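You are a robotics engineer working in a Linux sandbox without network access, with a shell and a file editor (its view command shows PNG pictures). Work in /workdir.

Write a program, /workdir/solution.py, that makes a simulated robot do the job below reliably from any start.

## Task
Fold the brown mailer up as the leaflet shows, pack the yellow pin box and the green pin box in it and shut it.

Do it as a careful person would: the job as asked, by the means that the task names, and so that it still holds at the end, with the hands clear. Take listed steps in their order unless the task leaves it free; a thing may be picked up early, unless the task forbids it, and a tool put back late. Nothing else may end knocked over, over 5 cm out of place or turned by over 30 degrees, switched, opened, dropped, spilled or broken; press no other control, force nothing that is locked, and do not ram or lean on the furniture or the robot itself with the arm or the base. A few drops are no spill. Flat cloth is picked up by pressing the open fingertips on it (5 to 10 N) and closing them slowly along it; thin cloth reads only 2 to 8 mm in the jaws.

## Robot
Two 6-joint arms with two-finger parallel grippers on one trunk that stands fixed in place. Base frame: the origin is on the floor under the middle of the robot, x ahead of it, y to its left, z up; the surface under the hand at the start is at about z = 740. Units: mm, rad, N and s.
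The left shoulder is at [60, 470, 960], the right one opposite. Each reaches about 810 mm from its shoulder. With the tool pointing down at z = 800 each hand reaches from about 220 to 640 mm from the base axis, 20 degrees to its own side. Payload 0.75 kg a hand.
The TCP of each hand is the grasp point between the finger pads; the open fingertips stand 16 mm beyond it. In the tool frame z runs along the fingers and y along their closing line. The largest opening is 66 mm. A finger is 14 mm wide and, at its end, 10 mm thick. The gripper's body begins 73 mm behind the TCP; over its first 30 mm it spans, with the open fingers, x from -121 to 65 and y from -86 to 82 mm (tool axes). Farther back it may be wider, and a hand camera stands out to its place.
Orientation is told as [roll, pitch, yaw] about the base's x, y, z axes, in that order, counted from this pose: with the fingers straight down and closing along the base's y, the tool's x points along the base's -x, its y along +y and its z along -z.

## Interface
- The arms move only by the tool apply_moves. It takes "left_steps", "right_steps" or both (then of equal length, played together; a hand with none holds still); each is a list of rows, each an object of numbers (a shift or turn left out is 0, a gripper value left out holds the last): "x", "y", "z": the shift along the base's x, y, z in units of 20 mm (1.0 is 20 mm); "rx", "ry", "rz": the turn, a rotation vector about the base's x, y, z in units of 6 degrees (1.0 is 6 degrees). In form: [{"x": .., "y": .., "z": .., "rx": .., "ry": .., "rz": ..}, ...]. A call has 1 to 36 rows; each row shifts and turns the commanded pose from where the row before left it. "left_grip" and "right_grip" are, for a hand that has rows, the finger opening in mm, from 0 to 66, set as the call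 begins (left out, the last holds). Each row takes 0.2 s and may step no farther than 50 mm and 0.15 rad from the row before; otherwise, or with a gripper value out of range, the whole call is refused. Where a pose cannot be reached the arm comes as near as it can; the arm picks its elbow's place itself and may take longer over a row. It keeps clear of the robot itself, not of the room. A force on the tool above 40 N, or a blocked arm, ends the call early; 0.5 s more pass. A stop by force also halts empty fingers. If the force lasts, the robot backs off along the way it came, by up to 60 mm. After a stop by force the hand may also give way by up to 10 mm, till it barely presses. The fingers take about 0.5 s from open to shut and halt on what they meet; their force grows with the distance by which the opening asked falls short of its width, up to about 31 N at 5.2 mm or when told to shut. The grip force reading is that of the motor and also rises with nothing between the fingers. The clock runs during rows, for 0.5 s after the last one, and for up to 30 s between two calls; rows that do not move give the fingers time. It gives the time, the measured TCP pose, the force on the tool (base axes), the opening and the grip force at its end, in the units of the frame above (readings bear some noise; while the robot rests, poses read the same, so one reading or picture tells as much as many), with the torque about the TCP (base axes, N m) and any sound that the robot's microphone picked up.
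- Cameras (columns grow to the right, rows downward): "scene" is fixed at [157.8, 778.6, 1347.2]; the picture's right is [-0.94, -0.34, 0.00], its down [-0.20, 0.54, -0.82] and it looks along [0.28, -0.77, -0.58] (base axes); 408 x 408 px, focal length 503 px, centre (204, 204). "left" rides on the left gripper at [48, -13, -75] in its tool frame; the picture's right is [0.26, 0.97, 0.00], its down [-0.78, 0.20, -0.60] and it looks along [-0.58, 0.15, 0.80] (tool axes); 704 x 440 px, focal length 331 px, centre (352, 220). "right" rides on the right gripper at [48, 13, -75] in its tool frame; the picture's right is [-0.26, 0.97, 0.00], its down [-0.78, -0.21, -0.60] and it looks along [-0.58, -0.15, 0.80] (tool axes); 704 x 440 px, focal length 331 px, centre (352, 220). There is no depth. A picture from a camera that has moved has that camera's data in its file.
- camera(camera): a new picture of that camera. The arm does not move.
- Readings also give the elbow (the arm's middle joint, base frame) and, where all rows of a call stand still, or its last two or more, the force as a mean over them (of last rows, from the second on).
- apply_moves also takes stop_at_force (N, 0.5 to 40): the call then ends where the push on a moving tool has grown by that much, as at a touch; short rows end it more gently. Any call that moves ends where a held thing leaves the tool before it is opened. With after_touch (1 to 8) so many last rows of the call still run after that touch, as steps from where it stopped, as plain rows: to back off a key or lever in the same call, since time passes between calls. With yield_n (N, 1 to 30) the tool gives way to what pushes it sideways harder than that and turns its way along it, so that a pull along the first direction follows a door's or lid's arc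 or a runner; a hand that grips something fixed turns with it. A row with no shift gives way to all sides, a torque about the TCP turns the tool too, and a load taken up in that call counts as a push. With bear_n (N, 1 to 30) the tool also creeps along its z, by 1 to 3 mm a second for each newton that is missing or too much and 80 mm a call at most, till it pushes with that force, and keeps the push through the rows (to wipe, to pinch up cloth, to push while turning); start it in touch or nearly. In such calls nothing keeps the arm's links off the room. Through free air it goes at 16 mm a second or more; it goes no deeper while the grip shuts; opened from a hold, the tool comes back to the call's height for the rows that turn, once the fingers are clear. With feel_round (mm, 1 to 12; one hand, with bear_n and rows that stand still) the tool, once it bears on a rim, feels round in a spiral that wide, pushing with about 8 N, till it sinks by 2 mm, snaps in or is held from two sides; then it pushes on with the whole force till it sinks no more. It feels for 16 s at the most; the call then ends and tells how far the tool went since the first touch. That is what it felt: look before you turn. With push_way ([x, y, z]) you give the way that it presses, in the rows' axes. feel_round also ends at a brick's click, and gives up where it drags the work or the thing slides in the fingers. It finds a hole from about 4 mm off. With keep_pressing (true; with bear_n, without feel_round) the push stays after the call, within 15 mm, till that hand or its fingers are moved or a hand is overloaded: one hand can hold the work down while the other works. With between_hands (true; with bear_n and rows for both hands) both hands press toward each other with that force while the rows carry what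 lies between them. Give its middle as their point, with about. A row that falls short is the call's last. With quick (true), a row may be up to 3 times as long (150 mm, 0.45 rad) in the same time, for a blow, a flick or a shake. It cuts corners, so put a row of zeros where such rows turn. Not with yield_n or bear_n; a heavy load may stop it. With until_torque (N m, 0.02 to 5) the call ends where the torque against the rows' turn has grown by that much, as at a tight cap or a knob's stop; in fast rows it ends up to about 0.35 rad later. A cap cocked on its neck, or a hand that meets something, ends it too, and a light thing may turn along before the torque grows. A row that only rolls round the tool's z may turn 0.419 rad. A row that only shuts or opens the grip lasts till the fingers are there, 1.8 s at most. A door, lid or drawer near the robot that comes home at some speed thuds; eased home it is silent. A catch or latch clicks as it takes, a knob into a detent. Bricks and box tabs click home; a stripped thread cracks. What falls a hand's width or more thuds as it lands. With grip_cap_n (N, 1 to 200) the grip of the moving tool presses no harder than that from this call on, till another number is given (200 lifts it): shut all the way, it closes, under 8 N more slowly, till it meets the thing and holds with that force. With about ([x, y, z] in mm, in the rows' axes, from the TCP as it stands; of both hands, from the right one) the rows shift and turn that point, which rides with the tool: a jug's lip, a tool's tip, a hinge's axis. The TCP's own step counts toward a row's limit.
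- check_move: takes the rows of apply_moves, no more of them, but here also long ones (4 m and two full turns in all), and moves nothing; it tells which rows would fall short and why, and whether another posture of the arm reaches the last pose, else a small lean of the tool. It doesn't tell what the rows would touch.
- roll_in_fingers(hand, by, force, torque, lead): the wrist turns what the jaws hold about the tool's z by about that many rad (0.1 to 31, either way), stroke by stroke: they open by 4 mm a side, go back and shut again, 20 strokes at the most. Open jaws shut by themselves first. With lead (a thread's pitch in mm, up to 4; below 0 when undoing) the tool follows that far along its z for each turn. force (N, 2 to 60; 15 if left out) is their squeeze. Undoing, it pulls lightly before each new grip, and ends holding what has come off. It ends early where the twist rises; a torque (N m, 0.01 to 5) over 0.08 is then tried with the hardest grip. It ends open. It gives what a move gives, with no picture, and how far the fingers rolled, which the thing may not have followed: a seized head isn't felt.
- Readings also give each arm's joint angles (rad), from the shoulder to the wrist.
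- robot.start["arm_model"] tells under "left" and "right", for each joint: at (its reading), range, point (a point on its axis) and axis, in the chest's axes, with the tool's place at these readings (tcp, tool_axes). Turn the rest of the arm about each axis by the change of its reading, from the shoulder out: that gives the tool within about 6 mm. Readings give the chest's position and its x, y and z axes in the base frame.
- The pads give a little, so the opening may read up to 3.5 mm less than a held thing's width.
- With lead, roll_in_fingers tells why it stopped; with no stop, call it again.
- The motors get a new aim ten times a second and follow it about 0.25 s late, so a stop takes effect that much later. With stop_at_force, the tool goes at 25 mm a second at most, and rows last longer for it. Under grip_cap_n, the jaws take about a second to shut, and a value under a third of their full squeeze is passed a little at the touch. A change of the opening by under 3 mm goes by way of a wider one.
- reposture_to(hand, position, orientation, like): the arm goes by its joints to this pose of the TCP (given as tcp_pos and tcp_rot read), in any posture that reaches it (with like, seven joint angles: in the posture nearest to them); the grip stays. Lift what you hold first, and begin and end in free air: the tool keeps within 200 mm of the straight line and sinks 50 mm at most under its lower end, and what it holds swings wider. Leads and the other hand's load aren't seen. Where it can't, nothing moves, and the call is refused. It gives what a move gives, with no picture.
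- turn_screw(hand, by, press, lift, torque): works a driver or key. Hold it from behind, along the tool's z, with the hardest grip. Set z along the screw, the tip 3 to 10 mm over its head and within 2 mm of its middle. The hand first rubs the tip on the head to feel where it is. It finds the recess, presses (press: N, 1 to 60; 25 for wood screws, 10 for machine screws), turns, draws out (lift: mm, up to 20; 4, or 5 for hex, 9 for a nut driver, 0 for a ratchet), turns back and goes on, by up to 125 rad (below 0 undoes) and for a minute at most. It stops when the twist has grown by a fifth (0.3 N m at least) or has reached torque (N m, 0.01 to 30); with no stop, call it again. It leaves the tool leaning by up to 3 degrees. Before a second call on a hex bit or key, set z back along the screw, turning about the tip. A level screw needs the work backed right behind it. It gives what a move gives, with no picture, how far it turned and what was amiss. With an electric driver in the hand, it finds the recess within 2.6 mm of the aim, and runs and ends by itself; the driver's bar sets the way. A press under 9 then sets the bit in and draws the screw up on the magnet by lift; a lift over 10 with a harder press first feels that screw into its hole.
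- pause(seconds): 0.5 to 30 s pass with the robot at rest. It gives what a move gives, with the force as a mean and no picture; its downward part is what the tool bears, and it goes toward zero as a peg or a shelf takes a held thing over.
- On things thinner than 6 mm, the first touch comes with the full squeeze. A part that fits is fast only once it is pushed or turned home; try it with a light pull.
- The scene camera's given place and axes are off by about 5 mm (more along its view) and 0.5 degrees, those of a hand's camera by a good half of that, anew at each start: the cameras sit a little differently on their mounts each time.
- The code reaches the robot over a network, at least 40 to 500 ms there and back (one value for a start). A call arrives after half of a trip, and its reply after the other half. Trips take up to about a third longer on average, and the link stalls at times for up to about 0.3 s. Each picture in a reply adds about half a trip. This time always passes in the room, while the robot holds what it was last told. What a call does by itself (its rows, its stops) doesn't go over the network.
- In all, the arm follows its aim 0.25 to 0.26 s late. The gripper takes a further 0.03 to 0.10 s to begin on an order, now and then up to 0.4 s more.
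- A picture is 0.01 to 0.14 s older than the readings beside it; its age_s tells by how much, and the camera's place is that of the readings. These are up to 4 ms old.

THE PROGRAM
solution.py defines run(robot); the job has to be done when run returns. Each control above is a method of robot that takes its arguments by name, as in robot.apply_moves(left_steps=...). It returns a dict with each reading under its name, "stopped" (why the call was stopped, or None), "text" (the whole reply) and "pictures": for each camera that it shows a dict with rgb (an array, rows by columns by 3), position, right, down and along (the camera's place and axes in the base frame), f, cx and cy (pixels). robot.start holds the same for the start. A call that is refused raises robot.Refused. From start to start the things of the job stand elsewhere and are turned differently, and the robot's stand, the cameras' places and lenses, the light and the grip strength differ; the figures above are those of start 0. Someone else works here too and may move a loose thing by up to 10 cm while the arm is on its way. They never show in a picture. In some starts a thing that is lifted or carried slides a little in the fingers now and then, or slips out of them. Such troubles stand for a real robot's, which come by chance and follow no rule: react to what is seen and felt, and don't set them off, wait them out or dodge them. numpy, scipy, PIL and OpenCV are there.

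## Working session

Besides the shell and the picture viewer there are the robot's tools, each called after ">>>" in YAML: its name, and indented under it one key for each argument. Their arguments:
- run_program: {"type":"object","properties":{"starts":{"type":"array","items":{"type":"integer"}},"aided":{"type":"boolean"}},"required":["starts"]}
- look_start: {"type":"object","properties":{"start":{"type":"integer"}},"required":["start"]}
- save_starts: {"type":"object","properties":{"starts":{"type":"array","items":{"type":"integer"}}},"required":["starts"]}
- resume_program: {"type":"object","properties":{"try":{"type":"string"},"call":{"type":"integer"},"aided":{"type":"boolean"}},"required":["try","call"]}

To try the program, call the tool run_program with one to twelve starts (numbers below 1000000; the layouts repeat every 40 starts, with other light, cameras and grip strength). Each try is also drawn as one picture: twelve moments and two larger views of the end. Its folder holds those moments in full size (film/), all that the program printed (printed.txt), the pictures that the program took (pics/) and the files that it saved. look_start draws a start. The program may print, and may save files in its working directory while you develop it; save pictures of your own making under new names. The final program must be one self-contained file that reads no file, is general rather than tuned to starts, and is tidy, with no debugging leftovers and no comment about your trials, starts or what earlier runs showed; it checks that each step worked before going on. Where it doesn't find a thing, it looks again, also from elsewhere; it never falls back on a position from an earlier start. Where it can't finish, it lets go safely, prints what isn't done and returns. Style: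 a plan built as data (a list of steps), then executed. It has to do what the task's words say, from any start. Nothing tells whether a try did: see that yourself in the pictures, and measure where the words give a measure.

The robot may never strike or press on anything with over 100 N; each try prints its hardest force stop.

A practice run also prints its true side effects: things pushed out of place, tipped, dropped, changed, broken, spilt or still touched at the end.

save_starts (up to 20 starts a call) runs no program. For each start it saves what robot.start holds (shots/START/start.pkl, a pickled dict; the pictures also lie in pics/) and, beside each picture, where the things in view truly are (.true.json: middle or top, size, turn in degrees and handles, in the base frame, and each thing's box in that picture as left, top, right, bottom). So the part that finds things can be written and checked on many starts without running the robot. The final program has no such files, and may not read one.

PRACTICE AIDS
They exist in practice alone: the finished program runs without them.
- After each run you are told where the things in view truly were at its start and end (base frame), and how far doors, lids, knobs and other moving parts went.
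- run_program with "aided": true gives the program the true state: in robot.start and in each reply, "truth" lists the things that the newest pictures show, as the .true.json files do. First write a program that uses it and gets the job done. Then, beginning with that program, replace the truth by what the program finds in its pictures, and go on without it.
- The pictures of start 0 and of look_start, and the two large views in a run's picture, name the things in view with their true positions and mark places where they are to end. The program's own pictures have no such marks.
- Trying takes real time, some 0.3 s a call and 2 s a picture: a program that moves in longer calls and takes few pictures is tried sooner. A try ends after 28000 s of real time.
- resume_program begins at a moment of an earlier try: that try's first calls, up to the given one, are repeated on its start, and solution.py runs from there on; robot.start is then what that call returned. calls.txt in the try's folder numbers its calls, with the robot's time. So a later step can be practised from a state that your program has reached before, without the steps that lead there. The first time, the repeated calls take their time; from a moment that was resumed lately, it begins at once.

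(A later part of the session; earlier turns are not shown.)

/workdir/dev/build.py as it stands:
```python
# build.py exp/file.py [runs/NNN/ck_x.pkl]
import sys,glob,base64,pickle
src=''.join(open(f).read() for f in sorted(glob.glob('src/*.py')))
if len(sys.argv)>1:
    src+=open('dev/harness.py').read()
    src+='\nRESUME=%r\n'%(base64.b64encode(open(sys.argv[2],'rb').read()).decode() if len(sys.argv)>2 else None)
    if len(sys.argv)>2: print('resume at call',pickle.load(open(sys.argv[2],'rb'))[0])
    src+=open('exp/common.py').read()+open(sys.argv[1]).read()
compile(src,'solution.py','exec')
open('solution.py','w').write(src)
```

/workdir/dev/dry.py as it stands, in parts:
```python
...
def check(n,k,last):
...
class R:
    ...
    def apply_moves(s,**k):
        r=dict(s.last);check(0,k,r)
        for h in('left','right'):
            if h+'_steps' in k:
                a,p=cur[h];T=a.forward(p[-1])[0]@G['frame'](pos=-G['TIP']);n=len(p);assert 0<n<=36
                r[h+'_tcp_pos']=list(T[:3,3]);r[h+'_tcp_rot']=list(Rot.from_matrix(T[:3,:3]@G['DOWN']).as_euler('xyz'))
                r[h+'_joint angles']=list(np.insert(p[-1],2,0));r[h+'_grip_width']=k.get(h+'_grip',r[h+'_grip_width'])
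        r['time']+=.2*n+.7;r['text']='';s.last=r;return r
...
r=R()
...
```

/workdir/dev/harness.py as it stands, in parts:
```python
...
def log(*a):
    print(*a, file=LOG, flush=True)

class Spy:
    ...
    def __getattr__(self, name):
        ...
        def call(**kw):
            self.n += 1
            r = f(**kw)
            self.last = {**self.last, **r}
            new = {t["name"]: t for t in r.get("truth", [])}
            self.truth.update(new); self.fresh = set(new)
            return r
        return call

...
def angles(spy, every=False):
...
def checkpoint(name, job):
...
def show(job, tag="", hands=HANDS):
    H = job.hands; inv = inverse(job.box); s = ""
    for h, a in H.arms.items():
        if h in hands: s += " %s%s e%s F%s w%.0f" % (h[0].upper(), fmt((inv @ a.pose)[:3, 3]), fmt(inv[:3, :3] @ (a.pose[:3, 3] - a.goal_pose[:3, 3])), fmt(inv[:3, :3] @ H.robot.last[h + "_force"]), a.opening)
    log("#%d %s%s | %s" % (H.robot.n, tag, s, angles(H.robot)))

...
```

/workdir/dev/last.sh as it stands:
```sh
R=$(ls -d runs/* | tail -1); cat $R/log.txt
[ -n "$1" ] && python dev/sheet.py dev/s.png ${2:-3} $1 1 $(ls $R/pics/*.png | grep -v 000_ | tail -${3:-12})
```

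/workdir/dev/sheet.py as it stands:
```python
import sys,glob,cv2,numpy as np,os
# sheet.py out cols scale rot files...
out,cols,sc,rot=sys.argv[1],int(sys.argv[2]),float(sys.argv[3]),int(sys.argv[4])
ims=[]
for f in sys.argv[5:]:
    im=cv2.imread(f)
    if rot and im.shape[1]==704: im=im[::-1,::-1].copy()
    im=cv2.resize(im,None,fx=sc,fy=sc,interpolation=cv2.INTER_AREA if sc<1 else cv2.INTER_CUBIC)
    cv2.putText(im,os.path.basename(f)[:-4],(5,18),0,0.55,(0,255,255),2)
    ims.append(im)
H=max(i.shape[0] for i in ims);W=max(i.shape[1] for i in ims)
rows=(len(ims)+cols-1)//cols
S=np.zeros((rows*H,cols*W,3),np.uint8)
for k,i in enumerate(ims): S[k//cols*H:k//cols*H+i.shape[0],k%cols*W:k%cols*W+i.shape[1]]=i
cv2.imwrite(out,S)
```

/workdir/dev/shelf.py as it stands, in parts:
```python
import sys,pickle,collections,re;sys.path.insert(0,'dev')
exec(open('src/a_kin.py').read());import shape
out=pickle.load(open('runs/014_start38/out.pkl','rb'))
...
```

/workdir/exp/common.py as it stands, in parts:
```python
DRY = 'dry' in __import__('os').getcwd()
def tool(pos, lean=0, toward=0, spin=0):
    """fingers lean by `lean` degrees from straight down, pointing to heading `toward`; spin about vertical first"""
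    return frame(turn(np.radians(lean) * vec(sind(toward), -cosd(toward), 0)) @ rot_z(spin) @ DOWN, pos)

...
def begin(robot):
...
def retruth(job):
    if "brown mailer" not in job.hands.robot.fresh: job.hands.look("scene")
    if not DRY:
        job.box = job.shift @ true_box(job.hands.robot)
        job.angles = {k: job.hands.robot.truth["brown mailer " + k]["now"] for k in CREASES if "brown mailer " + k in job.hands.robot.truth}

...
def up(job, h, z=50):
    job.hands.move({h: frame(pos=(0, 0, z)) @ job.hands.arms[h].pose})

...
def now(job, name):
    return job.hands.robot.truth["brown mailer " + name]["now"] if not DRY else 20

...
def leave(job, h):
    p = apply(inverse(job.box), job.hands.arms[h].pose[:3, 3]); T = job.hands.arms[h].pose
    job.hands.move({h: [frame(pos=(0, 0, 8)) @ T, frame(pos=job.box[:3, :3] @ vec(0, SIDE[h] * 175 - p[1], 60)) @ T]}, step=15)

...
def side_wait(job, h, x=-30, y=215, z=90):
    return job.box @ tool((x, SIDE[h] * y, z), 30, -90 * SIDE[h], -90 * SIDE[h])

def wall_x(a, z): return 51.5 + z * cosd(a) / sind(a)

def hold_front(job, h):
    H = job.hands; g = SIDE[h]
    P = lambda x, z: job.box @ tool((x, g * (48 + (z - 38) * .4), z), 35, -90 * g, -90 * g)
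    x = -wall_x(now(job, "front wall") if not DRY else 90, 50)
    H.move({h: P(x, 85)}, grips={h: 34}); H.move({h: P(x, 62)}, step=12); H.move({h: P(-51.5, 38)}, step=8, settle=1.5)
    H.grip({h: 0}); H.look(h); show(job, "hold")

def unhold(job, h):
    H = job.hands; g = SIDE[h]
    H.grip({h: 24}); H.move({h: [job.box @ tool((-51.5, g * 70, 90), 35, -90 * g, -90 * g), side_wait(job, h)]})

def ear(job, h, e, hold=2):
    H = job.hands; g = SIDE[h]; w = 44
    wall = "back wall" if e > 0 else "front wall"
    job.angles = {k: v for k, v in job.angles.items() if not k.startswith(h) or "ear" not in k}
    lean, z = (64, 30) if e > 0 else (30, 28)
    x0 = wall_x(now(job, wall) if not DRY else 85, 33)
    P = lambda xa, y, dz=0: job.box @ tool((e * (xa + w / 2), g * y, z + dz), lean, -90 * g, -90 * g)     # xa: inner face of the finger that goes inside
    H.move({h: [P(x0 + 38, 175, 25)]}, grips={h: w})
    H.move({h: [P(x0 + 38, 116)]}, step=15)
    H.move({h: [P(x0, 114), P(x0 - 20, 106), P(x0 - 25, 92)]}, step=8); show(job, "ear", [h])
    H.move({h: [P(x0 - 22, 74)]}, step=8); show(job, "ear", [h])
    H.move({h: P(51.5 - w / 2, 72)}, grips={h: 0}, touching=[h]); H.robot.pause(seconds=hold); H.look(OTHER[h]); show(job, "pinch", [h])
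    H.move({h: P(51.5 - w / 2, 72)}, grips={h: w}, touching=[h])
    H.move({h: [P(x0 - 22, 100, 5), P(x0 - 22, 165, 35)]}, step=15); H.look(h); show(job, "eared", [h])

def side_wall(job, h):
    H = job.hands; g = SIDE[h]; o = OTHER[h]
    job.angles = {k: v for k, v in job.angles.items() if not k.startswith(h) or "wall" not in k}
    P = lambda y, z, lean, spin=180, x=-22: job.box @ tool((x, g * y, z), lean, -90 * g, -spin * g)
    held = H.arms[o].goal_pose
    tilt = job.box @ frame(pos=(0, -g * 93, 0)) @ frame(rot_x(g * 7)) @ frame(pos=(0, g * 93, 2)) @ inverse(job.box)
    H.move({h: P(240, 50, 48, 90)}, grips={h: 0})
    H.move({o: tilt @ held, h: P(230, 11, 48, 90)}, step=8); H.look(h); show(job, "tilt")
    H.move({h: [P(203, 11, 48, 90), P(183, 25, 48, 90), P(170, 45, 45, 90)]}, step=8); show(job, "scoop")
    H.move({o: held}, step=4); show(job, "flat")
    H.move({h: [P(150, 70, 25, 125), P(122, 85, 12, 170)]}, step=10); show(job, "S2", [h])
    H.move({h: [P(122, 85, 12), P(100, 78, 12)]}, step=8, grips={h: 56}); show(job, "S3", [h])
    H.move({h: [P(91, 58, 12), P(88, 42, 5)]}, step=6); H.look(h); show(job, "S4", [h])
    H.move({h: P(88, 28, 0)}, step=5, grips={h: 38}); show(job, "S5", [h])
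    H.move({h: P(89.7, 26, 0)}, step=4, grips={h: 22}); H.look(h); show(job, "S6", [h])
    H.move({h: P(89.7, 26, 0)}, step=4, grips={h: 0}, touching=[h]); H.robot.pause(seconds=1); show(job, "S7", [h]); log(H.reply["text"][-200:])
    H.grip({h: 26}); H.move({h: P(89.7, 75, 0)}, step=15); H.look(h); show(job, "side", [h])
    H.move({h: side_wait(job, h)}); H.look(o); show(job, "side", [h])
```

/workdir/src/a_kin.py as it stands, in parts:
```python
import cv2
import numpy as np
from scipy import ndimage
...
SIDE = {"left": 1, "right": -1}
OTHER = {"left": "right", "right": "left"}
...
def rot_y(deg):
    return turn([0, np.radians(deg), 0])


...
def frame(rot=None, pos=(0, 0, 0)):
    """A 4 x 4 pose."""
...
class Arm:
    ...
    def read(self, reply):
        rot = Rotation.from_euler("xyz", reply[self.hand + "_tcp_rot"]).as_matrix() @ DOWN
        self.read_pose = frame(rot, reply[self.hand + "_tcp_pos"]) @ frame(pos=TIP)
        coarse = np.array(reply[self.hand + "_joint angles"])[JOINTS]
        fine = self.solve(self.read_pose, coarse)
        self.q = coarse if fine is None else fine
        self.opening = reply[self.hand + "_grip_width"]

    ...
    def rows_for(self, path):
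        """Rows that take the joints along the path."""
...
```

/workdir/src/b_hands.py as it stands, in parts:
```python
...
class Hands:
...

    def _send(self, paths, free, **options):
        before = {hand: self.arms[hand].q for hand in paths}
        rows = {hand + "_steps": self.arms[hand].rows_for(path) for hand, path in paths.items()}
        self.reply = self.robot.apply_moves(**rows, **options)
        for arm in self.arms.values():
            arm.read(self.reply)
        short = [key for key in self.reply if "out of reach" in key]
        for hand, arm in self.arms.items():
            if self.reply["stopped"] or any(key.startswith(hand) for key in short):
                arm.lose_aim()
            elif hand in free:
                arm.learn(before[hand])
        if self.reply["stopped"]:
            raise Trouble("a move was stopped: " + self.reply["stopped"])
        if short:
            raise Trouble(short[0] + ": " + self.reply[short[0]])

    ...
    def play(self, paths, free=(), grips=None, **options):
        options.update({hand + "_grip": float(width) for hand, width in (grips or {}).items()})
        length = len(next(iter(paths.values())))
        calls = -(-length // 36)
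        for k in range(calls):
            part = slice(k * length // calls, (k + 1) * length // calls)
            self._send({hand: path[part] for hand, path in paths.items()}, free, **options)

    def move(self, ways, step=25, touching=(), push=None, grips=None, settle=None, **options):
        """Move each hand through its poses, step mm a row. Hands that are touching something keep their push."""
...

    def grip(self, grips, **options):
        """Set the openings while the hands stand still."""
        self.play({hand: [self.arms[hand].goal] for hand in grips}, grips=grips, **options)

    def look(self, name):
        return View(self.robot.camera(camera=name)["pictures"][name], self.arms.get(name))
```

```bash
cd /workdir && python - <<'E'
s=open('exp/common.py').read()
a,b=s.index('def ear(job'),s.index('def side_wall')
s=s[:a]+'''def ear_pose(job, h, e, x, y, dz=0):
    g = SIDE[h]; lean, z = (64, 30) if e > 0 else (30, 28)
    return job.box @ frame(pos=(e * 51.5, 0, 0)) @ frame(rot_y(2 * e)) @ tool((e * x, g * y, z + dz), lean, -90 * g, -90 * g)

def hold_back(job, h):
    H = job.hands; x0 = wall_x(now(job, "back wall") if not DRY else 85, 30) - 51.5
    P = lambda *a: ear_pose(job, h, 1, *a)
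    H.move({h: P(x0 + 6, 175, 25)}, grips={h: 44}); H.move({h: [P(x0 + 6, 140), P(x0 + 2, 100), P(0, 73)]}, step=12, settle=1.5)
    H.grip({h: 0}); H.look(h); show(job, "hold")

def ear(job, h, e):
    H = job.hands; w = 44
    job.angles = {k: v for k, v in job.angles.items() if not k.startswith(h) or "ear" not in k}
    P = lambda xa, y, dz=0: ear_pose(job, h, e, xa + w / 2, y, dz)     # xa: inner face of the finger that goes inside
    H.move({h: [P(38, 175, 25)]}, grips={h: w})
    H.move({h: [P(38, 118)]}, step=15)
    H.move({h: [P(0, 116), P(-18, 108), P(-25, 92)]}, step=8); show(job, "ear", [h])
    H.move({h: [P(-22, 73)]}, step=8); show(job, "ear", [h])
    H.grip({h: 0}); show(job, "pinch", [h])

def off_ear(job, h, e):
    H = job.hands
    H.grip({h: 44})
    H.move({h: [ear_pose(job, h, e, 0, 100, 5), ear_pose(job, h, e, 0, 170, 35)]}, step=15); H.look(h); show(job, "eared", [h])

'''+s[b:]
open('exp/common.py','w').write(s)
E
cat > exp/e12.py <<'E'
def main(robot):
    job, H = begin(robot)
    retruth(job); leave(job, "left"); up(job, "right", 20)
    H.move({"left": side_wait(job, "left"), "right": job.box @ tool((-70, -60, 110), 20, 90, 0)}); H.move({"right": side_wait(job, "right")}); retruth(job); show(job)
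    hold_back(job, "right"); retruth(job)
    ear(job, "left", 1); off_ear(job, "right", 1); ear(job, "right", 1); off_ear(job, "left", 1); off_ear(job, "right", 1)
    H.move({"right": side_wait(job, "right", y=150, z=110)}); retruth(job)
    hold_front(job, "right"); retruth(job); ear(job, "left", -1); off_ear(job, "left", -1); unhold(job, "right")
    H.move({"left": side_wait(job, "left", y=150, z=110)}); retruth(job)
    hold_front(job, "left"); retruth(job); ear(job, "right", -1); off_ear(job, "right", -1)
    H.move({"right": side_wait(job, "right")}); retruth(job); checkpoint("ears", job)
    side_wall(job, "right"); checkpoint("side", job)
E
python dev/build.py exp/e12.py runs/043_start38/ck_front.pkl && python dev/dry.py 38
```

```text
resume at call 132
dry ok, time 108
```

>>> resume_program:
  try: "runs/043_start38"
  call: 132
  aided: true

```text
start 38: the program ran to its end; ended at 402 s after 73 calls; force stops 0; side effects: pin mailer front is still touched; pin mailer right side is still touched; pin mailer right inner is still touched; picture: runs/046_start38/film.png
truly, at the start (base frame, mm): brown mailer middle [343.0, 13.0, 741.0], turned -92.0 degrees; yellow pin box middle [388.0, 283.0, 748.0], turned -130.0 degrees; brown mailer inside top [347.0, 12.0, 743.0], turned -92.0 degrees; green pin box middle [416.0, -288.0, 748.0], turned 139.0 degrees; brown mailer left outer wall middle [347.0, 133.0, 741.0], turned to -0.0 degrees (shut 90.0, open 0.0); brown mailer left wall top middle [348.0, 164.0, 741.0], turned to -0.0 degrees (shut 90.0, open 0.0); brown mailer left front ear middle [269.0, 127.0, 741.0], turned to -0.0 degrees (shut 90.0, open 0.0); brown mailer left inner wall middle [349.0, 194.0, 741.0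], turned to -0.0 degrees (shut 90.0, open 0.0); brown mailer left back ear middle [424.0, 123.0, 741.0], turned to 0.0 degrees (shut 90.0, open 0.0); brown mailer front wall middle [265.0, 15.0, 741.0], turned to 0.0 degrees (shut 90.0, open 0.0); brown mailer back wall middle [423.0, 10.0, 741.0], turned to -0.0 degrees (shut 90.0, open 0.0); brown mailer left lid wing middle [503.0, 110.0, 741.0], turned to 0.0 degrees (shut 90.0, open 0.0); brown mailer right wall top middle [339.0, -139.0, 741.0], turned to -0.0 degrees (shut 90.0, open 0.0); brown mailer right outer wall middle [340.0, -108.0, 741.0], turned to -0.0 degrees (shut 90.0, open 0.0); brown mailer right inner wall middle [338.0, -169.0, 741.0], turned to -0.0 degrees (shut 90.0, open 0.0); brown mailer right back ear middle [418.0, -102.0, 741.0], turned to 0.0 degrees (shut 90.0, open 0.0)
truly, at the end (base frame, mm): brown mailer middle [444.0, -2.0, 742.0], turned -84.0 degrees; yellow pin box middle [388.0, 283.0, 748.0], turned -130.0 degrees; brown mailer inside top [448.0, -1.0, 744.0], turned -84.0 degrees; brown mailer right inner wall middle [452.0, -78.0, 774.0], turned to 80.3 degrees (shut 90.0, open 0.0); brown mailer right wall top middle [453.0, -93.0, 798.0], turned to 76.0 degrees (shut 90.0, open 0.0); brown mailer right outer wall middle [453.0, -95.0, 769.0], turned to 88.4 degrees (shut 90.0, open 0.0); brown mailer left front ear middle [406.0, 85.0, 769.0], turned to 89.2 degrees (shut 90.0, open 0.0); brown mailer front wall middle [393.0, -7.0, 770.0], turned to 89.6 degrees (shut 90.0, open 0.0); brown mailer left back ear middle [470.0, 86.0, 771.0], turned to 103.1 degrees (shut 90.0, open 0.0); brown mailer left outer wall middle [432.0, 119.0, 743.0], turned to 0.9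 degrees (shut 90.0, open 0.0); brown mailer right lid wing middle [522.0, -97.0, 846.0], turned to 2.2 degrees (shut 90.0, open 0.0); brown mailer back wall middle [500.0, 4.0, 769.0], turned to 80.8 degrees (shut 90.0, open 0.0); brown mailer left wall top middle [429.0, 149.0, 743.0], turned to 0.3 degrees (shut 90.0, open 0.0); brown mailer lid middle [513.0, 5.0, 845.0], turned to 0.1 degrees (shut 90.0, open 0.0); brown mailer left lid wing middle [503.0, 106.0, 846.0], turned to -0.4 degrees (shut 90.0, open 0.0); brown mailer left inner wall middle [426.0, 179.0, 744.0], turned to 0.1 degrees (shut 90.0, open 0.0)
truly, parts that move: brown mailer left outer wall turns from 90 (shut) to 0 (open) degrees: -0 at the start, -0 to 6.7 on the way, 0.9 at the end; brown mailer left wall top turns from 90 (shut) to 0 (open) degrees: -0 at the start, -0 to 0.3 on the way, 0.3 at the end; brown mailer left front ear turns from 90 (shut) to 0 (open) degrees: -0 at the start, -8.5 to 172 on the way, 89.2 at the end; brown mailer left inner wall turns from 90 (shut) to 0 (open) degrees: -0 at the start, -0 to 0.1 on the way, 0.1 at the end; brown mailer left back ear turns from 90 (shut) to 0 (open) degrees: 0 at the start, -10.7 to 172 on the way, 103.1 at the end; brown mailer front wall turns from 90 (shut) to 0 (open) degrees: 0 at the start, 0 to 92.1 on the way, 89.6 at the end; brown mailer back wall turns from 90 (shut) to 0 (open) degrees: -0 at the start, -0 to 88 on the way, 80.8 at the end; brown mailer left lid wing turns from 90 (shut) to 0 (open) degrees: 0 at the start, -0.4 to 0 on the way, -0.4 at the end
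TROUBLE a move was stopped: stopped in row 3 (right hand): the held thing left the tool; the commanded pose is now the measured one side_wall(job, "right"); checkpoint("side", job)
```

```bash
cd /workdir && sh dev/last.sh 0.6 3 12
```

```text
#136  L(-34,218,92) e(-1,1,2) F(10,-5,-6) w4 R(-31,-217,88) e(-3,-3,-2) F(-14,-4,2) w0 | F=79 B=78 lfe=-8 ?rfe=-23 lbe=-11 rbe=-11 rw=3 M=(433,-10,742)/-84/0
#141 hold L(-34,218,93) e(-1,2,3) F(6,-3,-5) w4 R(52,-73,30) e(0,0,0) F(11,3,0) w3 | F=79 B=88 lfe=-8 ?rfe=-23 lbe=-11 rw=3 M=(434,-9,742)/-84/0
#144 ear L(56,96,31) e(6,4,1) F(-6,7,6) w44 | F=79 B=88 lfe=-8 ?rfe=-23 lbe=88 rw=3 M=(431,-10,742)/-83/0
#145 ear L(52,73,29) e(0,0,-1) F(-14,9,8) w44 | F=79 B=88 lfe=-8 ?rfe=-23 lbe=135 rw=3 M=(434,-10,742)/-84/0
#146 pinch L(51,72,29) e(-1,-1,-1) F(-11,6,6) w5 | F=79 B=87 lfe=-8 ?rfe=-23 lbe=172 rw=2 M=(434,-10,742)/-85/0
#149 eared R(56,-169,65) e(2,1,-0) F(17,5,-10) w44 | ?F=79 B=87 lfe=-8 rfe=-7 lbe=172 rbe=-5 rw=2 M=(437,-11,742)/-83/0
#152 ear R(53,-94,30) e(3,-2,0) F(20,4,-12) w44 | ?F=79 B=88 lfe=-8 rfe=-7 lbe=172 rbe=103 rw=2 M=(434,-10,742)/-85/0
#153 ear R(52,-73,29) e(-1,0,-1) F(-17,-8,8) w44 | ?F=79 B=87 lfe=-8 rfe=-7 lbe=172 rbe=132 rw=2 M=(439,-11,742)/-82/0
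#154 pinch R(53,-73,29) e(1,0,-1) F(-17,-9,10) w5 | ?F=79 B=87 lfe=-8 rfe=-6 lbe=172 rbe=172 rw=2 M=(437,-10,742)/-84/0
#157 eared L(53,170,67) e(0,0,2) F(13,-6,-9) w45 | ?F=79 B=87 ?lfe=-8 rfe=-6 lbe=103 rbe=172 rw=2 M=(438,-7,742)/-86/0
#160 eared R(51,-169,64) e(-2,1,-1) F(19,4,-11) w44 | ?F=79 ?B=85 lfe=-8 rfe=-6 lbe=103 rbe=101 rw=2 M=(441,-2,741)/-84/0
#168 hold L(45,165,69) e(-1,1,4) F(6,-3,-7) w45 R(-52,-50,38) e(0,-2,0) F(2,2,-2) w3 | F=89 B=83 lfe=-8 rfe=-6 lbe=103 rbe=101 rw=2 M=(442,-1,742)/-84/0
#171 ear L(-49,94,29) e(0,2,1) F(-11,11,3) w45 | F=88 B=83 lfe=93 rfe=-6 lbe=103 rbe=101 rw=2 M=(446,-4,743)/-85/1
#172 ear L(-51,74,29) e(1,1,1) F(-10,12,4) w45 | F=88 B=83 lfe=137 rfe=-6 lbe=103 rbe=101 rw=2 M=(445,-3,743)/-85/1
#173 pinch L(-51,73,29) e(1,0,1) F(-4,9,5) w5 | F=88 B=83 lfe=172 rfe=-6 lbe=103 rbe=101 rw=2 M=(442,-1,743)/-84/1
#176 eared L(-53,167,64) e(1,-3,1) F(11,-9,-8) w44 | F=88 B=83 lfe=89 rfe=-6 lbe=103 rbe=101 rw=2 M=(442,-1,743)/-84/2
#185 hold L(-52,47,38) e(0,-1,0) F(-1,2,1) w3 R(-32,-215,91) e(-1,0,1) F(11,4,-7) w23 | F=90 B=81 lfe=89 rfe=-6 lbe=103 rbe=101 rw=2 M=(444,-1,742)/-84/0
#188 ear R(-49,-95,25) e(1,-3,-3) F(-9,-8,6) w44 | F=89 B=80 lfe=89 rfe=91 lbe=103 rbe=101 rw=2 M=(449,2,742)/-83/1
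#189 ear R(-51,-74,26) e(1,-1,-2) F(-12,-10,6) w44 | F=89 B=80 lfe=89 rfe=141 lbe=103 rbe=101 rw=2 M=(448,0,742)/-84/1
#190 pinch R(-50,-73,28) e(3,0,-0) F(-12,-11,4) w5 | F=88 B=80 lfe=89 rfe=172 lbe=103 rbe=100 rw=2 M=(445,-2,743)/-84/1
#193 eared R(-55,-170,63) e(-2,0,0) F(13,7,-8) w44 | F=88 B=80 lfe=89 rfe=90 lbe=103 rbe=100 ?rw=2 M=(446,-2,743)/-85/1
== checkpoint ears call 194 time 382.5
#197 tilt L(-55,53,46) e(-1,-1,1) F(10,-11,-9) w3 R(-21,-228,10) e(1,2,-1) F(-11,-3,8) w0 | F=88 B=80 lfe=89 ?rfe=90 lbe=103 rbe=100 lo=7 rw=2 M=(443,0,755)/-85/7
#198 scoop L(-54,56,46) e(1,2,1) F(7,-6,-8) w3 R(-17,-174,46) e(5,-4,1) F(-1,-6,-7) w0 | F=88 B=80 lfe=89 ?rfe=90 lbe=103 rbe=100 lo=5 ro=11 rw=2 M=(445,5,752)/-84/5
#199 flat L(-54,49,40) e(1,0,2) F(-10,12,5) w3 R(-19,-169,47) e(3,1,2) F(-2,-2,-8) w0 | F=90 B=80 lfe=89 ?rfe=90 lbe=103 rbe=100 ro=32 rw=2 M=(445,1,742)/-84/1
#200 S2 R(-21,-124,85) e(1,-2,0) F(-15,-12,0) w0 | F=92 B=80 lfe=89 ?rfe=90 lbe=103 rbe=100 ro=74 rw=2 M=(444,-1,744)/-85/2
#201 S3 R(-21,-104,77) e(1,-4,-1) F(-16,-16,2) w55 | F=90 B=80 lfe=89 ?rfe=90 lbe=103 rbe=100 ro=91 rw=2 M=(445,0,742)/-84/0
#203 S4 R(-19,-87,48) e(3,1,6) F(-15,-15,7) w56 | F=90 B=80 lfe=89 ?rfe=90 lbe=103 rbe=100 ro=91 rt=78 ri=30 rw=2 M=(445,0,742)/-84/0
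#204 S5 R(-24,-83,31) e(-2,5,3) F(-15,-14,4) w38 | F=90 B=80 lfe=89 ?rfe=90 lbe=103 rbe=89 ro=88 rt=78 ri=64 rw=2 M=(444,-1,742)/-84/0
TROUBLE a move was stopped: stopped in row 3 (right hand): the held thing left the tool; the commanded pose is now the measured one
```

View /workdir/dev/s.png

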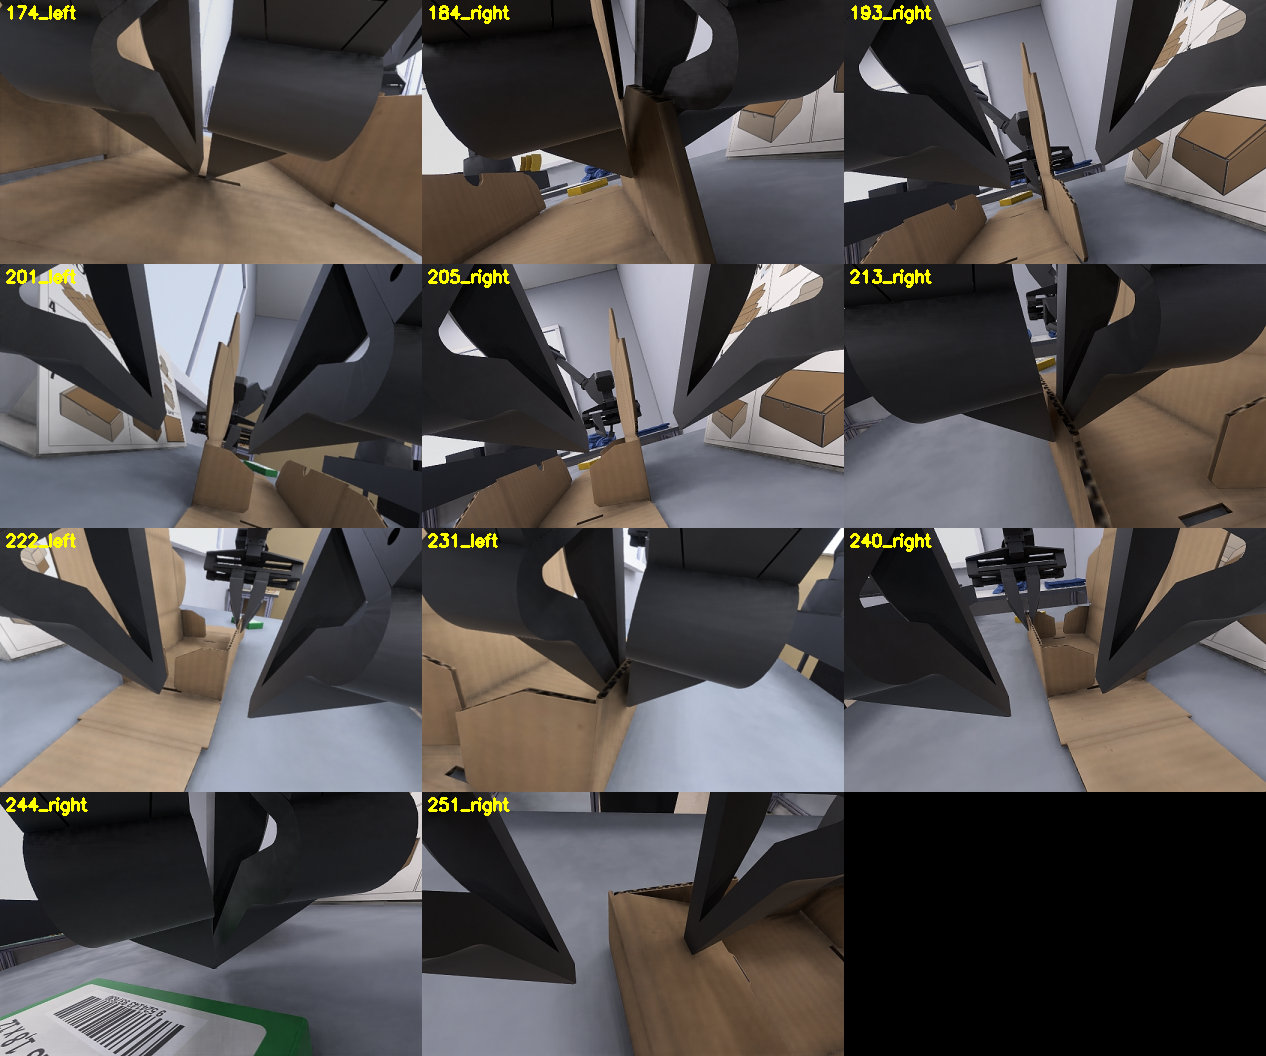

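```bash
cd /workdir && python - <<'E'
s=open('src/b_hands.py').read()
s=s.replace('''    def _send(self, paths, free, **options):
        before = {hand: self.arms[hand].q for hand in paths}
        rows = {hand + "_steps": self.arms[hand].rows_for(path) for hand, path in paths.items()}
''','''    def _send(self, paths, free, **options):
        before = {hand: self.arms[hand].q for hand in paths}
        rows = {hand + "_steps": self.arms[hand].rows_for(path) for hand, path in paths.items()}
''')
s=s.replace('''        if self.reply["stopped"]:
            raise''','''        if "left the tool" in (self.reply["stopped"] or ""):
            row = int(re.search(r"row (\\d+)", self.reply["stopped"])[1])
            log("LEFT TOOL", row)
            return self._send({hand: path[row - 1:] for hand, path in paths.items()}, free, **options)
        if self.reply["stopped"]:
            raise''')
s=s.replace('''    def grip(self, grips, **options):
        """Set the openings while the hands stand still."""
        self.play({hand: [self.arms[hand].goal] for hand in grips}, grips=grips, **options)
''','''    def grip(self, grips, **options):
        """Set the openings while the hands stand still."""
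        for hand, width in grips.items():
            options.update({hand + "_steps": [{"x": 0.0}], hand + "_grip": float(width)})
        self.reply = self.robot.apply_moves(**options)
        for arm in self.arms.values():
            arm.read(self.reply)
''')
open('src/b_hands.py','w').write(s)
s=open('src/a_kin.py').read()
s=s.replace("import cv2\n","import re\n\nimport cv2\n",1)
open('src/a_kin.py','w').write(s)
s=open('dev/harness.py').read()
s=s.replace("            self.last = {**self.last, **r}\n","            self.last = {**self.last, **r}\n            for k in r:\n                if 'sound' in k or 'heard' in k or 'micro' in k: log('#%d SOUND' % self.n, k, r[k])\n            if r.get('stopped'): log('#%d STOP' % self.n, r['stopped'])\n")
open('dev/harness.py','w').write(s)
s=open('dev/dry.py').read()
s=s.replace("        r=dict(s.last);check(0,k,r)\n","        r=dict(s.last)\n        if any(k.get(h+'_steps')==[{'x':0.0}] for h in('left','right')):\n            r.update({h+'_grip_width':k[h+'_grip'] for h in('left','right') if h+'_grip' in k});r['time']+=1;r['text']='';s.last=r;return r\n        check(0,k,r)\n")
open('dev/dry.py','w').write(s)
s=open('exp/common.py').read()
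a=s.index('    H.move({h: P(88, 28, 0)}, step=5')
b=s.index('    H.grip({h: 26}); H.move({h: P(89.7, 75')
s=s[:a]+'''    H.move({h: P(89.7, 27, 0)}, step=5, grips={h: 38}); show(job, "S5", [h])
    H.grip({h: 0}); H.look(h); show(job, "S7", [h]); log([l for l in H.reply["text"].split("\\n") if "lick" in l or "ound" in l])
'''+s[b:]
open('exp/common.py','w').write(s)
E
cat > exp/e13.py <<'E'
def main(robot):
    job, H = begin(robot)
    retruth(job); show(job); up(job, "right", 20)
    side_wall(job, "right"); unhold(job, "left"); show(job); retruth(job); checkpoint("side", job)
    H.move({"right": side_wait(job, "right", y=150, z=120)})
    hold_front(job, "right"); retruth(job)
    side_wall(job, "left"); unhold(job, "right"); H.look("scene"); show(job); retruth(job); checkpoint("sides", job)
E
python dev/build.py exp/e13.py runs/046_start38/ck_ears.pkl && python dev/dry.py 38
```

```text
resume at call 194
dry ok, time 64
```

>>> resume_program:
  try: "runs/046_start38"
  call: 194
  aided: true

```text
start 38: the program ran to its end; ended at 452 s after 46 calls; force stops 0; side effects: none; picture: runs/047_start38/film.png
truly, at the start (base frame, mm): brown mailer middle [343.0, 13.0, 741.0], turned -92.0 degrees; yellow pin box middle [388.0, 283.0, 748.0], turned -130.0 degrees; brown mailer inside top [347.0, 12.0, 743.0], turned -92.0 degrees; green pin box middle [416.0, -288.0, 748.0], turned 139.0 degrees; brown mailer left outer wall middle [347.0, 133.0, 741.0], turned to -0.0 degrees (shut 90.0, open 0.0); brown mailer left wall top middle [348.0, 164.0, 741.0], turned to -0.0 degrees (shut 90.0, open 0.0); brown mailer left front ear middle [269.0, 127.0, 741.0], turned to -0.0 degrees (shut 90.0, open 0.0); brown mailer left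 inner wall middle [349.0, 194.0, 741.0], turned to -0.0 degrees (shut 90.0, open 0.0); brown mailer left back ear middle [424.0, 123.0, 741.0], turned to 0.0 degrees (shut 90.0, open 0.0); brown mailer front wall middle [265.0, 15.0, 741.0], turned to 0.0 degrees (shut 90.0, open 0.0); brown mailer back wall middle [423.0, 10.0, 741.0], turned to -0.0 degrees (shut 90.0, open 0.0); brown mailer left lid wing middle [503.0, 110.0, 741.0], turned to 0.0 degrees (shut 90.0, open 0.0); brown mailer right wall top middle [339.0, -139.0, 741.0], turned to -0.0 degrees (shut 90.0, open 0.0); brown mailer right outer wall middle [340.0, -108.0, 741.0], turned to -0.0 degrees (shut 90.0, open 0.0); brown mailer right inner wall middle [338.0, -169.0, 741.0], turned to -0.0 degrees (shut 90.0, open 0.0); brown mailer right back ear middle [418.0, -102.0, 741.0], turned to 0.0 degrees (shut 90.0, open 0.0)
truly, at the end (base frame, mm): brown mailer middle [448.0, -2.0, 741.0], turned -82.0 degrees; yellow pin box middle [388.0, 283.0, 748.0], turned -130.0 degrees; brown mailer inside top [452.0, -2.0, 743.0], turned -82.0 degrees; brown mailer right inner wall middle [465.0, -130.0, 807.0], turned to 40.1 degrees (shut 90.0, open 0.0); brown mailer left wall top middle [430.0, 133.0, 780.0], turned to 38.8 degrees (shut 90.0, open 0.0); brown mailer right wall top middle [466.0, -139.0, 779.0], turned to 32.0 degrees (shut 90.0, open 0.0); brown mailer left inner wall middle [433.0, 115.0, 802.0], turned to 56.2 degrees (shut 90.0, open 0.0); brown mailer left outer wall middle [433.0, 112.0, 759.0], turned to 39.4 degrees (shut 90.0, open 0.0); brown mailer right outer wall middle [463.0, -116.0, 759.0], turned to 38.5 degrees (shut 90.0, open 0.0); brown mailer right front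 ear middle [426.0, -96.0, 771.0], turned to 89.3 degrees (shut 90.0, open 0.0); brown mailer left front ear middle [402.0, 83.0, 771.0], turned to 89.5 degrees (shut 90.0, open 0.0); brown mailer left lid wing middle [505.0, 108.0, 845.0], turned to -0.4 degrees (shut 90.0, open 0.0); brown mailer right lid wing middle [530.0, -94.0, 845.0], turned to 3.2 degrees (shut 90.0, open 0.0); brown mailer left back ear middle [470.0, 92.0, 771.0], turned to 88.9 degrees (shut 90.0, open 0.0); brown mailer right back ear middle [494.0, -88.0, 771.0], turned to 88.3 degrees (shut 90.0, open 0.0); brown mailer front wall middle [392.0, -10.0, 768.0], turned to 79.6 degrees (shut 90.0, open 0.0)
truly, parts that move: brown mailer left outer wall turns from 90 (shut) to 0 (open) degrees: -0 at the start, -0.1 to 90.5 on the way, 39.4 at the end; brown mailer left wall top turns from 90 (shut) to 0 (open) degrees: -0 at the start, -0 to 73.9 on the way, 38.8 at the end; brown mailer left front ear turns from 90 (shut) to 0 (open) degrees: -0 at the start, -8.5 to 172 on the way, 89.5 at the end; brown mailer left inner wall turns from 90 (shut) to 0 (open) degrees: -0 at the start, -0 to 110.8 on the way, 56.2 at the end; brown mailer left back ear turns from 90 (shut) to 0 (open) degrees: 0 at the start, -10.7 to 172 on the way, 88.9 at the end; brown mailer front wall turns from 90 (shut) to 0 (open) degrees: 0 at the start, 0 to 92 on the way, 79.6 at the end; brown mailer back wall turns from 90 (shut) to 0 (open) degrees: -0 at the start, -0 to 87.9 on the way, 79.6 at the end; brown mailer left lid wing turns from 90 (shut) to 0 (open) degrees: 0 at the start, -0.4 to 0 on the way, -0.4 at the end
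```

```bash
cd /workdir && sh dev/last.sh 0.6 3 9 | sed 's/lfe=[0-9]* ?*rfe=[0-9]* //'
```

```text
#194  L(-53,45,40) e(2,-2,2) F(2,-2,-2) w2 R(-30,-216,89) e(1,0,-1) F(-2,0,-9) w44 | F=89 B=80 lbe=103 rbe=100 rw=3 M=(446,0,743)/-85/1
#198 tilt L(-54,52,46) e(0,-1,1) F(11,-11,-8) w2 R(-24,-229,10) e(-2,1,-1) F(-12,-2,8) w0 | F=88 B=80 lbe=103 rbe=100 lo=6 ?rw=3 M=(444,2,754)/-85/7
#199 scoop L(-52,55,46) e(3,2,1) F(7,-6,-7) w2 R(-17,-174,47) e(5,-4,2) F(-1,-5,-6) w0 | F=88 B=80 lbe=103 rbe=100 lo=5 ro=11 ri=12 ?rw=3 M=(446,7,752)/-84/5
#200 flat L(-54,48,39) e(1,1,1) F(-10,12,6) w3 R(-19,-169,47) e(3,1,2) F(0,-2,-8) w0 | F=90 B=80 lbe=103 rbe=100 ro=32 ri=6 ?rw=3 M=(445,4,742)/-84/0
#201 S2 R(-21,-123,85) e(1,-1,-0) F(-13,-12,1) w0 | F=92 B=80 lbe=103 rbe=100 ro=74 ri=4 ?rw=3 M=(444,2,743)/-84/2
#202 S3 R(-19,-105,77) e(3,-5,-1) F(-15,-16,1) w55 | F=91 B=80 lbe=103 rbe=100 ro=91 ri=13 ?rw=3 M=(444,2,742)/-84/1
#204 S4 R(-19,-87,49) e(3,1,7) F(-16,-15,5) w56 | F=90 B=80 lbe=103 rbe=100 ro=91 rt=79 ri=26 ?rw=3 M=(445,2,741)/-84/0
#205 S5 R(-24,-84,29) e(-2,6,2) F(-16,-14,5) w38 | F=90 B=80 lbe=103 rbe=89 ro=88 rt=77 ri=68 ?rw=3 M=(444,1,741)/-84/0
#207 S7 R(-23,-86,29) e(-1,4,2) F(-12,-12,6) w13 | F=90 B=81 lbe=103 rbe=92 ro=91 rt=71 ri=102 ?rw=3 M=(445,2,741)/-84/0
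[]
#210 side R(-20,-88,74) e(2,2,-1) F(-2,-1,-8) w26 | F=90 B=81 lbe=103 rbe=88 ro=63 rt=45 ri=56 ?rw=3 M=(445,0,742)/-84/0
#212 side R(-31,-214,90) e(-1,1,-0) F(16,5,-6) w26 | F=90 B=81 lbe=103 ?rbe=88 ro=38 rt=32 ri=39 ?rw=3 M=(445,1,742)/-84/0
#214  L(-30,214,92) e(0,-1,2) F(12,-8,-7) w24 R(-31,-214,90) e(-1,1,-0) F(13,4,-5) w26 | F=80 ?B=81 lbe=103 rbe=88 ro=39 rt=32 ri=39 rw=3 M=(445,1,741)/-84/0
== checkpoint side call 214 time 413.8
#220 hold L(-28,215,92) e(-1,1,2) F(6,-3,-5) w24 R(-50,-48,38) e(2,0,0) F(-13,-7,4) w3 | F=90 B=80 ?lbe=103 rbe=88 ro=39 rt=32 ri=39 rw=3 M=(448,-1,742)/-84/0
#223 tilt L(-22,230,10) e(0,0,-1) F(-10,5,7) w0 R(-52,-51,46) e(2,0,1) F(13,11,-9) w3 | F=88 B=79 ?lbe=103 rbe=88 ro=39 ?rt=32 ?ri=39 ?rw=3 M=(447,-1,754)/-84/7
#224 scoop L(-18,172,44) e(4,2,-1) F(-2,6,-7) w0 R(-50,-56,46) e(4,-4,1) F(11,4,-9) w3 | F=88 B=79 ?lbe=103 rbe=88 lo=10 lt=13 li=12 ro=39 ?rt=32 ?ri=39 ?rw=3 M=(450,-8,751)/-84/5
#225 flat L(-20,169,46) e(2,-1,1) F(-1,2,-8) w0 R(-50,-48,38) e(4,-1,0) F(-12,-14,7) w3 | F=90 B=79 ?lbe=103 rbe=88 lo=30 lt=8 li=7 ro=38 ?rt=32 ?ri=39 ?rw=3 M=(450,-2,741)/-84/0
#226 S2 L(-21,123,83) e(1,1,-2) F(-12,13,0) w0 | F=90 B=79 ?lbe=103 rbe=88 lo=74 lt=6 li=4 ro=39 ?rt=32 ?ri=39 ?rw=3 M=(449,-1,742)/-83/0
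#227 S3 L(-19,102,78) e(3,2,-0) F(-12,16,1) w55 | F=89 B=79 ?lbe=103 rbe=88 lo=90 lt=36 li=14 ro=39 ?rt=32 ?ri=39 ?rw=3 M=(449,-1,741)/-84/0
#229 S4 L(-22,85,46) e(0,-3,4) F(-11,14,6) w56 | F=90 B=79 ?lbe=103 rbe=88 lo=90 lt=72 li=40 ro=39 ?rt=32 ?ri=39 ?rw=3 M=(449,0,741)/-84/0
#230 S5 L(-25,86,29) e(-3,-4,2) F(-14,14,4) w38 | F=90 B=79 ?lbe=103 rbe=88 lo=88 lt=74 li=73 ro=39 ?rt=32 ?ri=39 ?rw=3 M=(448,1,741)/-84/0
#232 S7 L(-22,90,28) e(0,0,1) F(1,3,9) w9 | F=90 B=80 ?lbe=103 rbe=88 lo=90 lt=69 li=111 ro=39 ?rt=32 ?ri=39 ?rw=3 M=(450,-1,741)/-84/0
[]
#235 side L(-23,87,76) e(-1,-2,1) F(-2,2,-9) w26 | F=90 B=80 ?lbe=103 rbe=88 lo=63 lt=41 li=60 ro=39 ?rt=32 ?ri=39 ?rw=3 M=(448,2,742)/-84/0
#237 side L(-29,214,89) e(1,-1,-1) F(12,-7,-5) w26 | F=90 B=80 ?lbe=103 rbe=88 lo=39 lt=39 li=56 ro=39 ?rt=32 ri=42 ?rw=3 M=(448,2,742)/-84/0
#240  L(-30,214,89) e(0,-1,-1) F(11,-6,-6) w26 R(-33,-215,91) e(-3,0,1) F(15,6,-8) w24 | F=80 B=80 ?lbe=103 rbe=88 ?lo=39 lt=39 li=56 ro=38 rt=32 ri=40 rw=3 M=(448,-2,741)/-82/0
== checkpoint sides call 240 time 451.6
```

```bash
cd /workdir && cat >> exp/common.py <<'E'

def top_up(job, h):
    H = job.hands; g = SIDE[h]; angles, job.angles = job.angles, {}
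    P = lambda x, y: job.box @ tool((x, g * y, 113), 55, -90 * g, -90 * g)
    H.move({h: [P(40, 190), P(105, 160), P(100, 108)]}, grips={h: 0}); H.move({h: [P(60, 108), P(42, 104)]}, step=10); show(job, "topup", [h])
    H.move({h: [P(62, 108), P(75, 112)]}, step=4); H.move({h: [P(78, 165), P(20, 190)]}); H.look(h); show(job, "topped", [h]); job.angles = angles

def roll_in(job, h):
    H = job.hands; g = SIDE[h]
    job.angles = {k: v for k, v in job.angles.items() if not k.startswith(h) or "wall" not in k}
    P = lambda y, z, lean, spin=180, x=-22: job.box @ tool((x, g * y, z), lean, -90 * g, -spin * g)
    H.move({h: [P(215, 110, 10, 135), P(195, 72, 8)]}, grips={h: 56}); H.look(OTHER[h]); show(job, "by", [h])
    H.move({h: [P(150, 80, 10), P(122, 82, 12), P(100, 76, 12)]}, step=8); show(job, "S3", [h])
    H.move({h: [P(91, 58, 12), P(88, 42, 5)]}, step=6); show(job, "S4", [h])
    H.move({h: P(89.7, 27, 0)}, step=5, grips={h: 38}); show(job, "S5", [h])
    H.grip({h: 20}); show(job, "S6", [h])
    H.grip({h: 0}); H.look(h); show(job, "S7", [h]); log([l for l in H.reply["text"].split("\n") if "lick" in l or "ound" in l])
    H.grip({h: 26}); H.look(h); show(job, "open", [h]); H.move({h: P(89.7, 75, 0)}, step=15); H.look(h); show(job, "side", [h])
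    H.move({h: side_wait(job, h, z=120)})
E
cat > exp/e14.py <<'E'
def main(robot):
    job, H = begin(robot)
    retruth(job); show(job)
    H.move({"right": [side_wait(job, "right", z=140), side_wait(job, "right", y=110, z=140, x=-50)], "left": side_wait(job, "left", z=120)})
    hold_front(job, "right"); retruth(job)
    top_up(job, "left"); roll_in(job, "left"); checkpoint("side", job)
E
python dev/build.py exp/e14.py runs/047_start38/ck_sides.pkl && python dev/dry.py 38
```

```text
resume at call 240
dry ok, time 39
```

>>> resume_program:
  try: "runs/047_start38"
  call: 240
  aided: true

```text
start 38: the program ran to its end; ended at 508 s after 26 calls; force stops 0; side effects: pin mailer front is still touched; pin mailer right inner is still touched; picture: runs/048_start38/film.png
truly, at the start (base frame, mm): brown mailer middle [343.0, 13.0, 741.0], turned -92.0 degrees; yellow pin box middle [388.0, 283.0, 748.0], turned -130.0 degrees; brown mailer inside top [347.0, 12.0, 743.0], turned -92.0 degrees; green pin box middle [416.0, -288.0, 748.0], turned 139.0 degrees; brown mailer left outer wall middle [347.0, 133.0, 741.0], turned to -0.0 degrees (shut 90.0, open 0.0); brown mailer left wall top middle [348.0, 164.0, 741.0], turned to -0.0 degrees (shut 90.0, open 0.0); brown mailer left front ear middle [269.0, 127.0, 741.0], turned to -0.0 degrees (shut 90.0, open 0.0); brown mailer left inner wall middle [349.0, 194.0, 741.0], turned to -0.0 degrees (shut 90.0, open 0.0); brown mailer left back ear middle [424.0, 123.0, 741.0], turned to 0.0 degrees (shut 90.0, open 0.0); brown mailer front wall middle [265.0, 15.0, 741.0], turned to 0.0 degrees (shut 90.0, open 0.0); brown mailer back wall middle [423.0, 10.0, 741.0], turned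 to -0.0 degrees (shut 90.0, open 0.0); brown mailer left lid wing middle [503.0, 110.0, 741.0], turned to 0.0 degrees (shut 90.0, open 0.0); brown mailer right wall top middle [339.0, -139.0, 741.0], turned to -0.0 degrees (shut 90.0, open 0.0); brown mailer right outer wall middle [340.0, -108.0, 741.0], turned to -0.0 degrees (shut 90.0, open 0.0); brown mailer right inner wall middle [338.0, -169.0, 741.0], turned to -0.0 degrees (shut 90.0, open 0.0); brown mailer right back ear middle [418.0, -102.0, 741.0], turned to 0.0 degrees (shut 90.0, open 0.0)
truly, at the end (base frame, mm): brown mailer middle [453.0, -2.0, 746.0], turned -85.0 degrees; yellow pin box middle [388.0, 283.0, 748.0], turned -130.0 degrees; brown mailer inside top [457.0, -1.0, 747.0], turned -85.0 degrees; green pin box middle [416.0, -288.0, 748.0], turned 139.0 degrees; brown mailer right front ear middle [432.0, -93.0, 777.0], turned to 89.3 degrees (shut 90.0, open 0.0); brown mailer front wall middle [401.0, -5.0, 774.0], turned to 88.1 degrees (shut 90.0, open 0.0); brown mailer right inner wall middle [465.0, -112.0, 811.0], turned to 57.6 degrees (shut 90.0, open 0.0); brown mailer right outer wall middle [464.0, -114.0, 769.0], turned to 42.4 degrees (shut 90.0, open 0.0); brown mailer right back ear middle [493.0, -88.0, 777.0], turned to 88.5 degrees (shut 90.0, open 0.0); brown mailer right wall top middle [466.0, -134.0, 792.0], turned to 41.9 degrees (shut 90.0, open 0.0); brown mailer left inner wall middle [442.0, 128.0, 808.0], turned to -6.4 degrees (shut 90.0, open 0.0); brown mailer back wall middle [506.0, 5.0, 773.0], turned to 86.1 degrees (shut 90.0, open 0.0); brown mailer right lid wing middle [521.0, -93.0, 854.0], turned to 0.1 degrees (shut 90.0, open 0.0); brown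 mailer left wall top middle [441.0, 134.0, 779.0], turned to 71.1 degrees (shut 90.0, open 0.0); brown mailer lid middle [512.0, 8.0, 850.0], turned to 1.1 degrees (shut 90.0, open 0.0); brown mailer left front ear middle [415.0, 88.0, 770.0], turned to 85.0 degrees (shut 90.0, open 0.0)
truly, parts that move: brown mailer left outer wall turns from 90 (shut) to 0 (open) degrees: -0 at the start, -0 to 90.5 on the way, 50.3 at the end; brown mailer left wall top turns from 90 (shut) to 0 (open) degrees: -0 at the start, -0 to 146.7 on the way, 71.1 at the end; brown mailer left front ear turns from 90 (shut) to 0 (open) degrees: -0 at the start, -0 to 91.8 on the way, 85 at the end; brown mailer left inner wall turns from 90 (shut) to 0 (open) degrees: -0 at the start, -27.7 to 110.7 on the way, -6.4 at the end; brown mailer left back ear turns from 90 (shut) to 0 (open) degrees: 0 at the start, 0 to 103.1 on the way, 95.8 at the end; brown mailer front wall turns from 90 (shut) to 0 (open) degrees: 0 at the start, 0 to 92.5 on the way, 88.1 at the end; brown mailer back wall turns from 90 (shut) to 0 (open) degrees: -0 at the start, -0 to 92.3 on the way, 86.1 at the end; brown mailer left lid wing turns from 90 (shut) to 0 (open) degrees: 0 at the start, -0.4 to 0.1 on the way, 0.1 at the end
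```

```bash
cd /workdir && sh dev/last.sh 0.6 3 6 | sed 's/?*rfe=[0-9]* //; s/?*ro=.*rw=3//'
```

```text
#240  L(-30,211,89) e(0,-1,-1) F(12,-6,-6) w26 R(-34,-219,91) e(-3,-1,1) F(15,6,-7) w24 | F=80 ?B=80 lfe=89 lbe=89 rbe=88 lo=39 lt=39 li=56  M=(448,2,741)/-84/0
#248 hold L(-28,212,124) e(2,-3,4) F(3,-2,-6) w26 R(-51,-48,38) e(0,0,0) F(4,5,-2) w3 | F=90 B=79 lfe=89 ?lbe=89 rbe=88 ?lo=39 lt=39 li=56  M=(449,1,742)/-84/0
#250 topup L(47,108,117) e(5,4,4) F(17,-3,-6) w0 | F=92 B=92 L=2 ?lfe=89 lbe=89 rbe=88 ?lo=39 lt=39 li=56 ro=43 rt=42 ri=57 M=(449,1,745)/-84/3
#253 topped L(18,191,113) e(-2,1,0) F(13,-4,-7) w0 | F=88 B=87 L=2 ?lfe=89 ?lbe=89 rbe=88 lo=40 lt=39 li=56 ro=43 rt=42 ri=57 M=(449,1,743)/-84/1
#255 by L(-24,196,71) e(-2,1,-1) F(-10,8,3) w56 | F=88 B=87 ?L=2 lfe=89 ?lbe=89 rbe=88 lo=40 lt=39 li=56 ro=43 rt=42 ri=57 M=(450,2,743)/-84/2
#256 S3 L(-23,100,74) e(-1,0,-2) F(-12,13,1) w56 | F=87 B=87 ?L=2 lfe=89 ?lbe=89 rbe=88 lo=50 lt=39 li=57 ro=43 rt=42 ri=57 M=(450,2,744)/-84/2
#257 S4 L(-20,88,52) e(2,0,10) F(-15,20,14) w57 | F=89 B=87 L=1 lfe=89 ?lbe=89 rbe=88 lo=44 lt=79 li=41 ro=43 rt=42 ri=57 M=(454,-3,744)/-85/2
#258 S5 L(-16,92,43) e(6,2,16) F(-14,20,12) w42 | F=90 B=87 ?L=1 lfe=85 ?lbe=89 rbe=88 lo=40 lt=134 li=-20 ro=43 rt=42 ri=57 M=(457,-6,744)/-85/2
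#259 S6 L(-13,99,34) e(9,9,7) F(-7,18,16) w34 | F=90 B=87 ?L=1 lfe=83 ?lbe=89 rbe=88 lo=28 lt=146 li=-27 ro=43 rt=42 ri=57 M=(460,-9,744)/-86/2
#261 S7 L(-12,98,34) e(10,9,7) F(-5,17,15) w34 | F=90 B=87 ?L=1 lfe=83 lbe=96 rbe=88 lo=28 lt=147 li=-28 ro=43 rt=42 ri=57 M=(460,-10,745)/-86/2
[]
#263 open L(-12,98,34) e(10,8,7) F(-4,15,15) w34 | F=90 B=87 ?L=1 lfe=82 lbe=96 rbe=88 lo=28 lt=147 li=-28 ro=43 rt=42 ri=57 M=(460,-11,745)/-86/2
#265 side L(-24,86,75) e(-2,-4,0) F(-1,3,-7) w26 | F=88 B=86 L=1 lfe=85 ?lbe=96 rbe=88 lo=50 lt=90 li=-5 ro=42 rt=42 ri=58 M=(453,-2,746)/-85/2
== checkpoint side call 266 time 508.2
```

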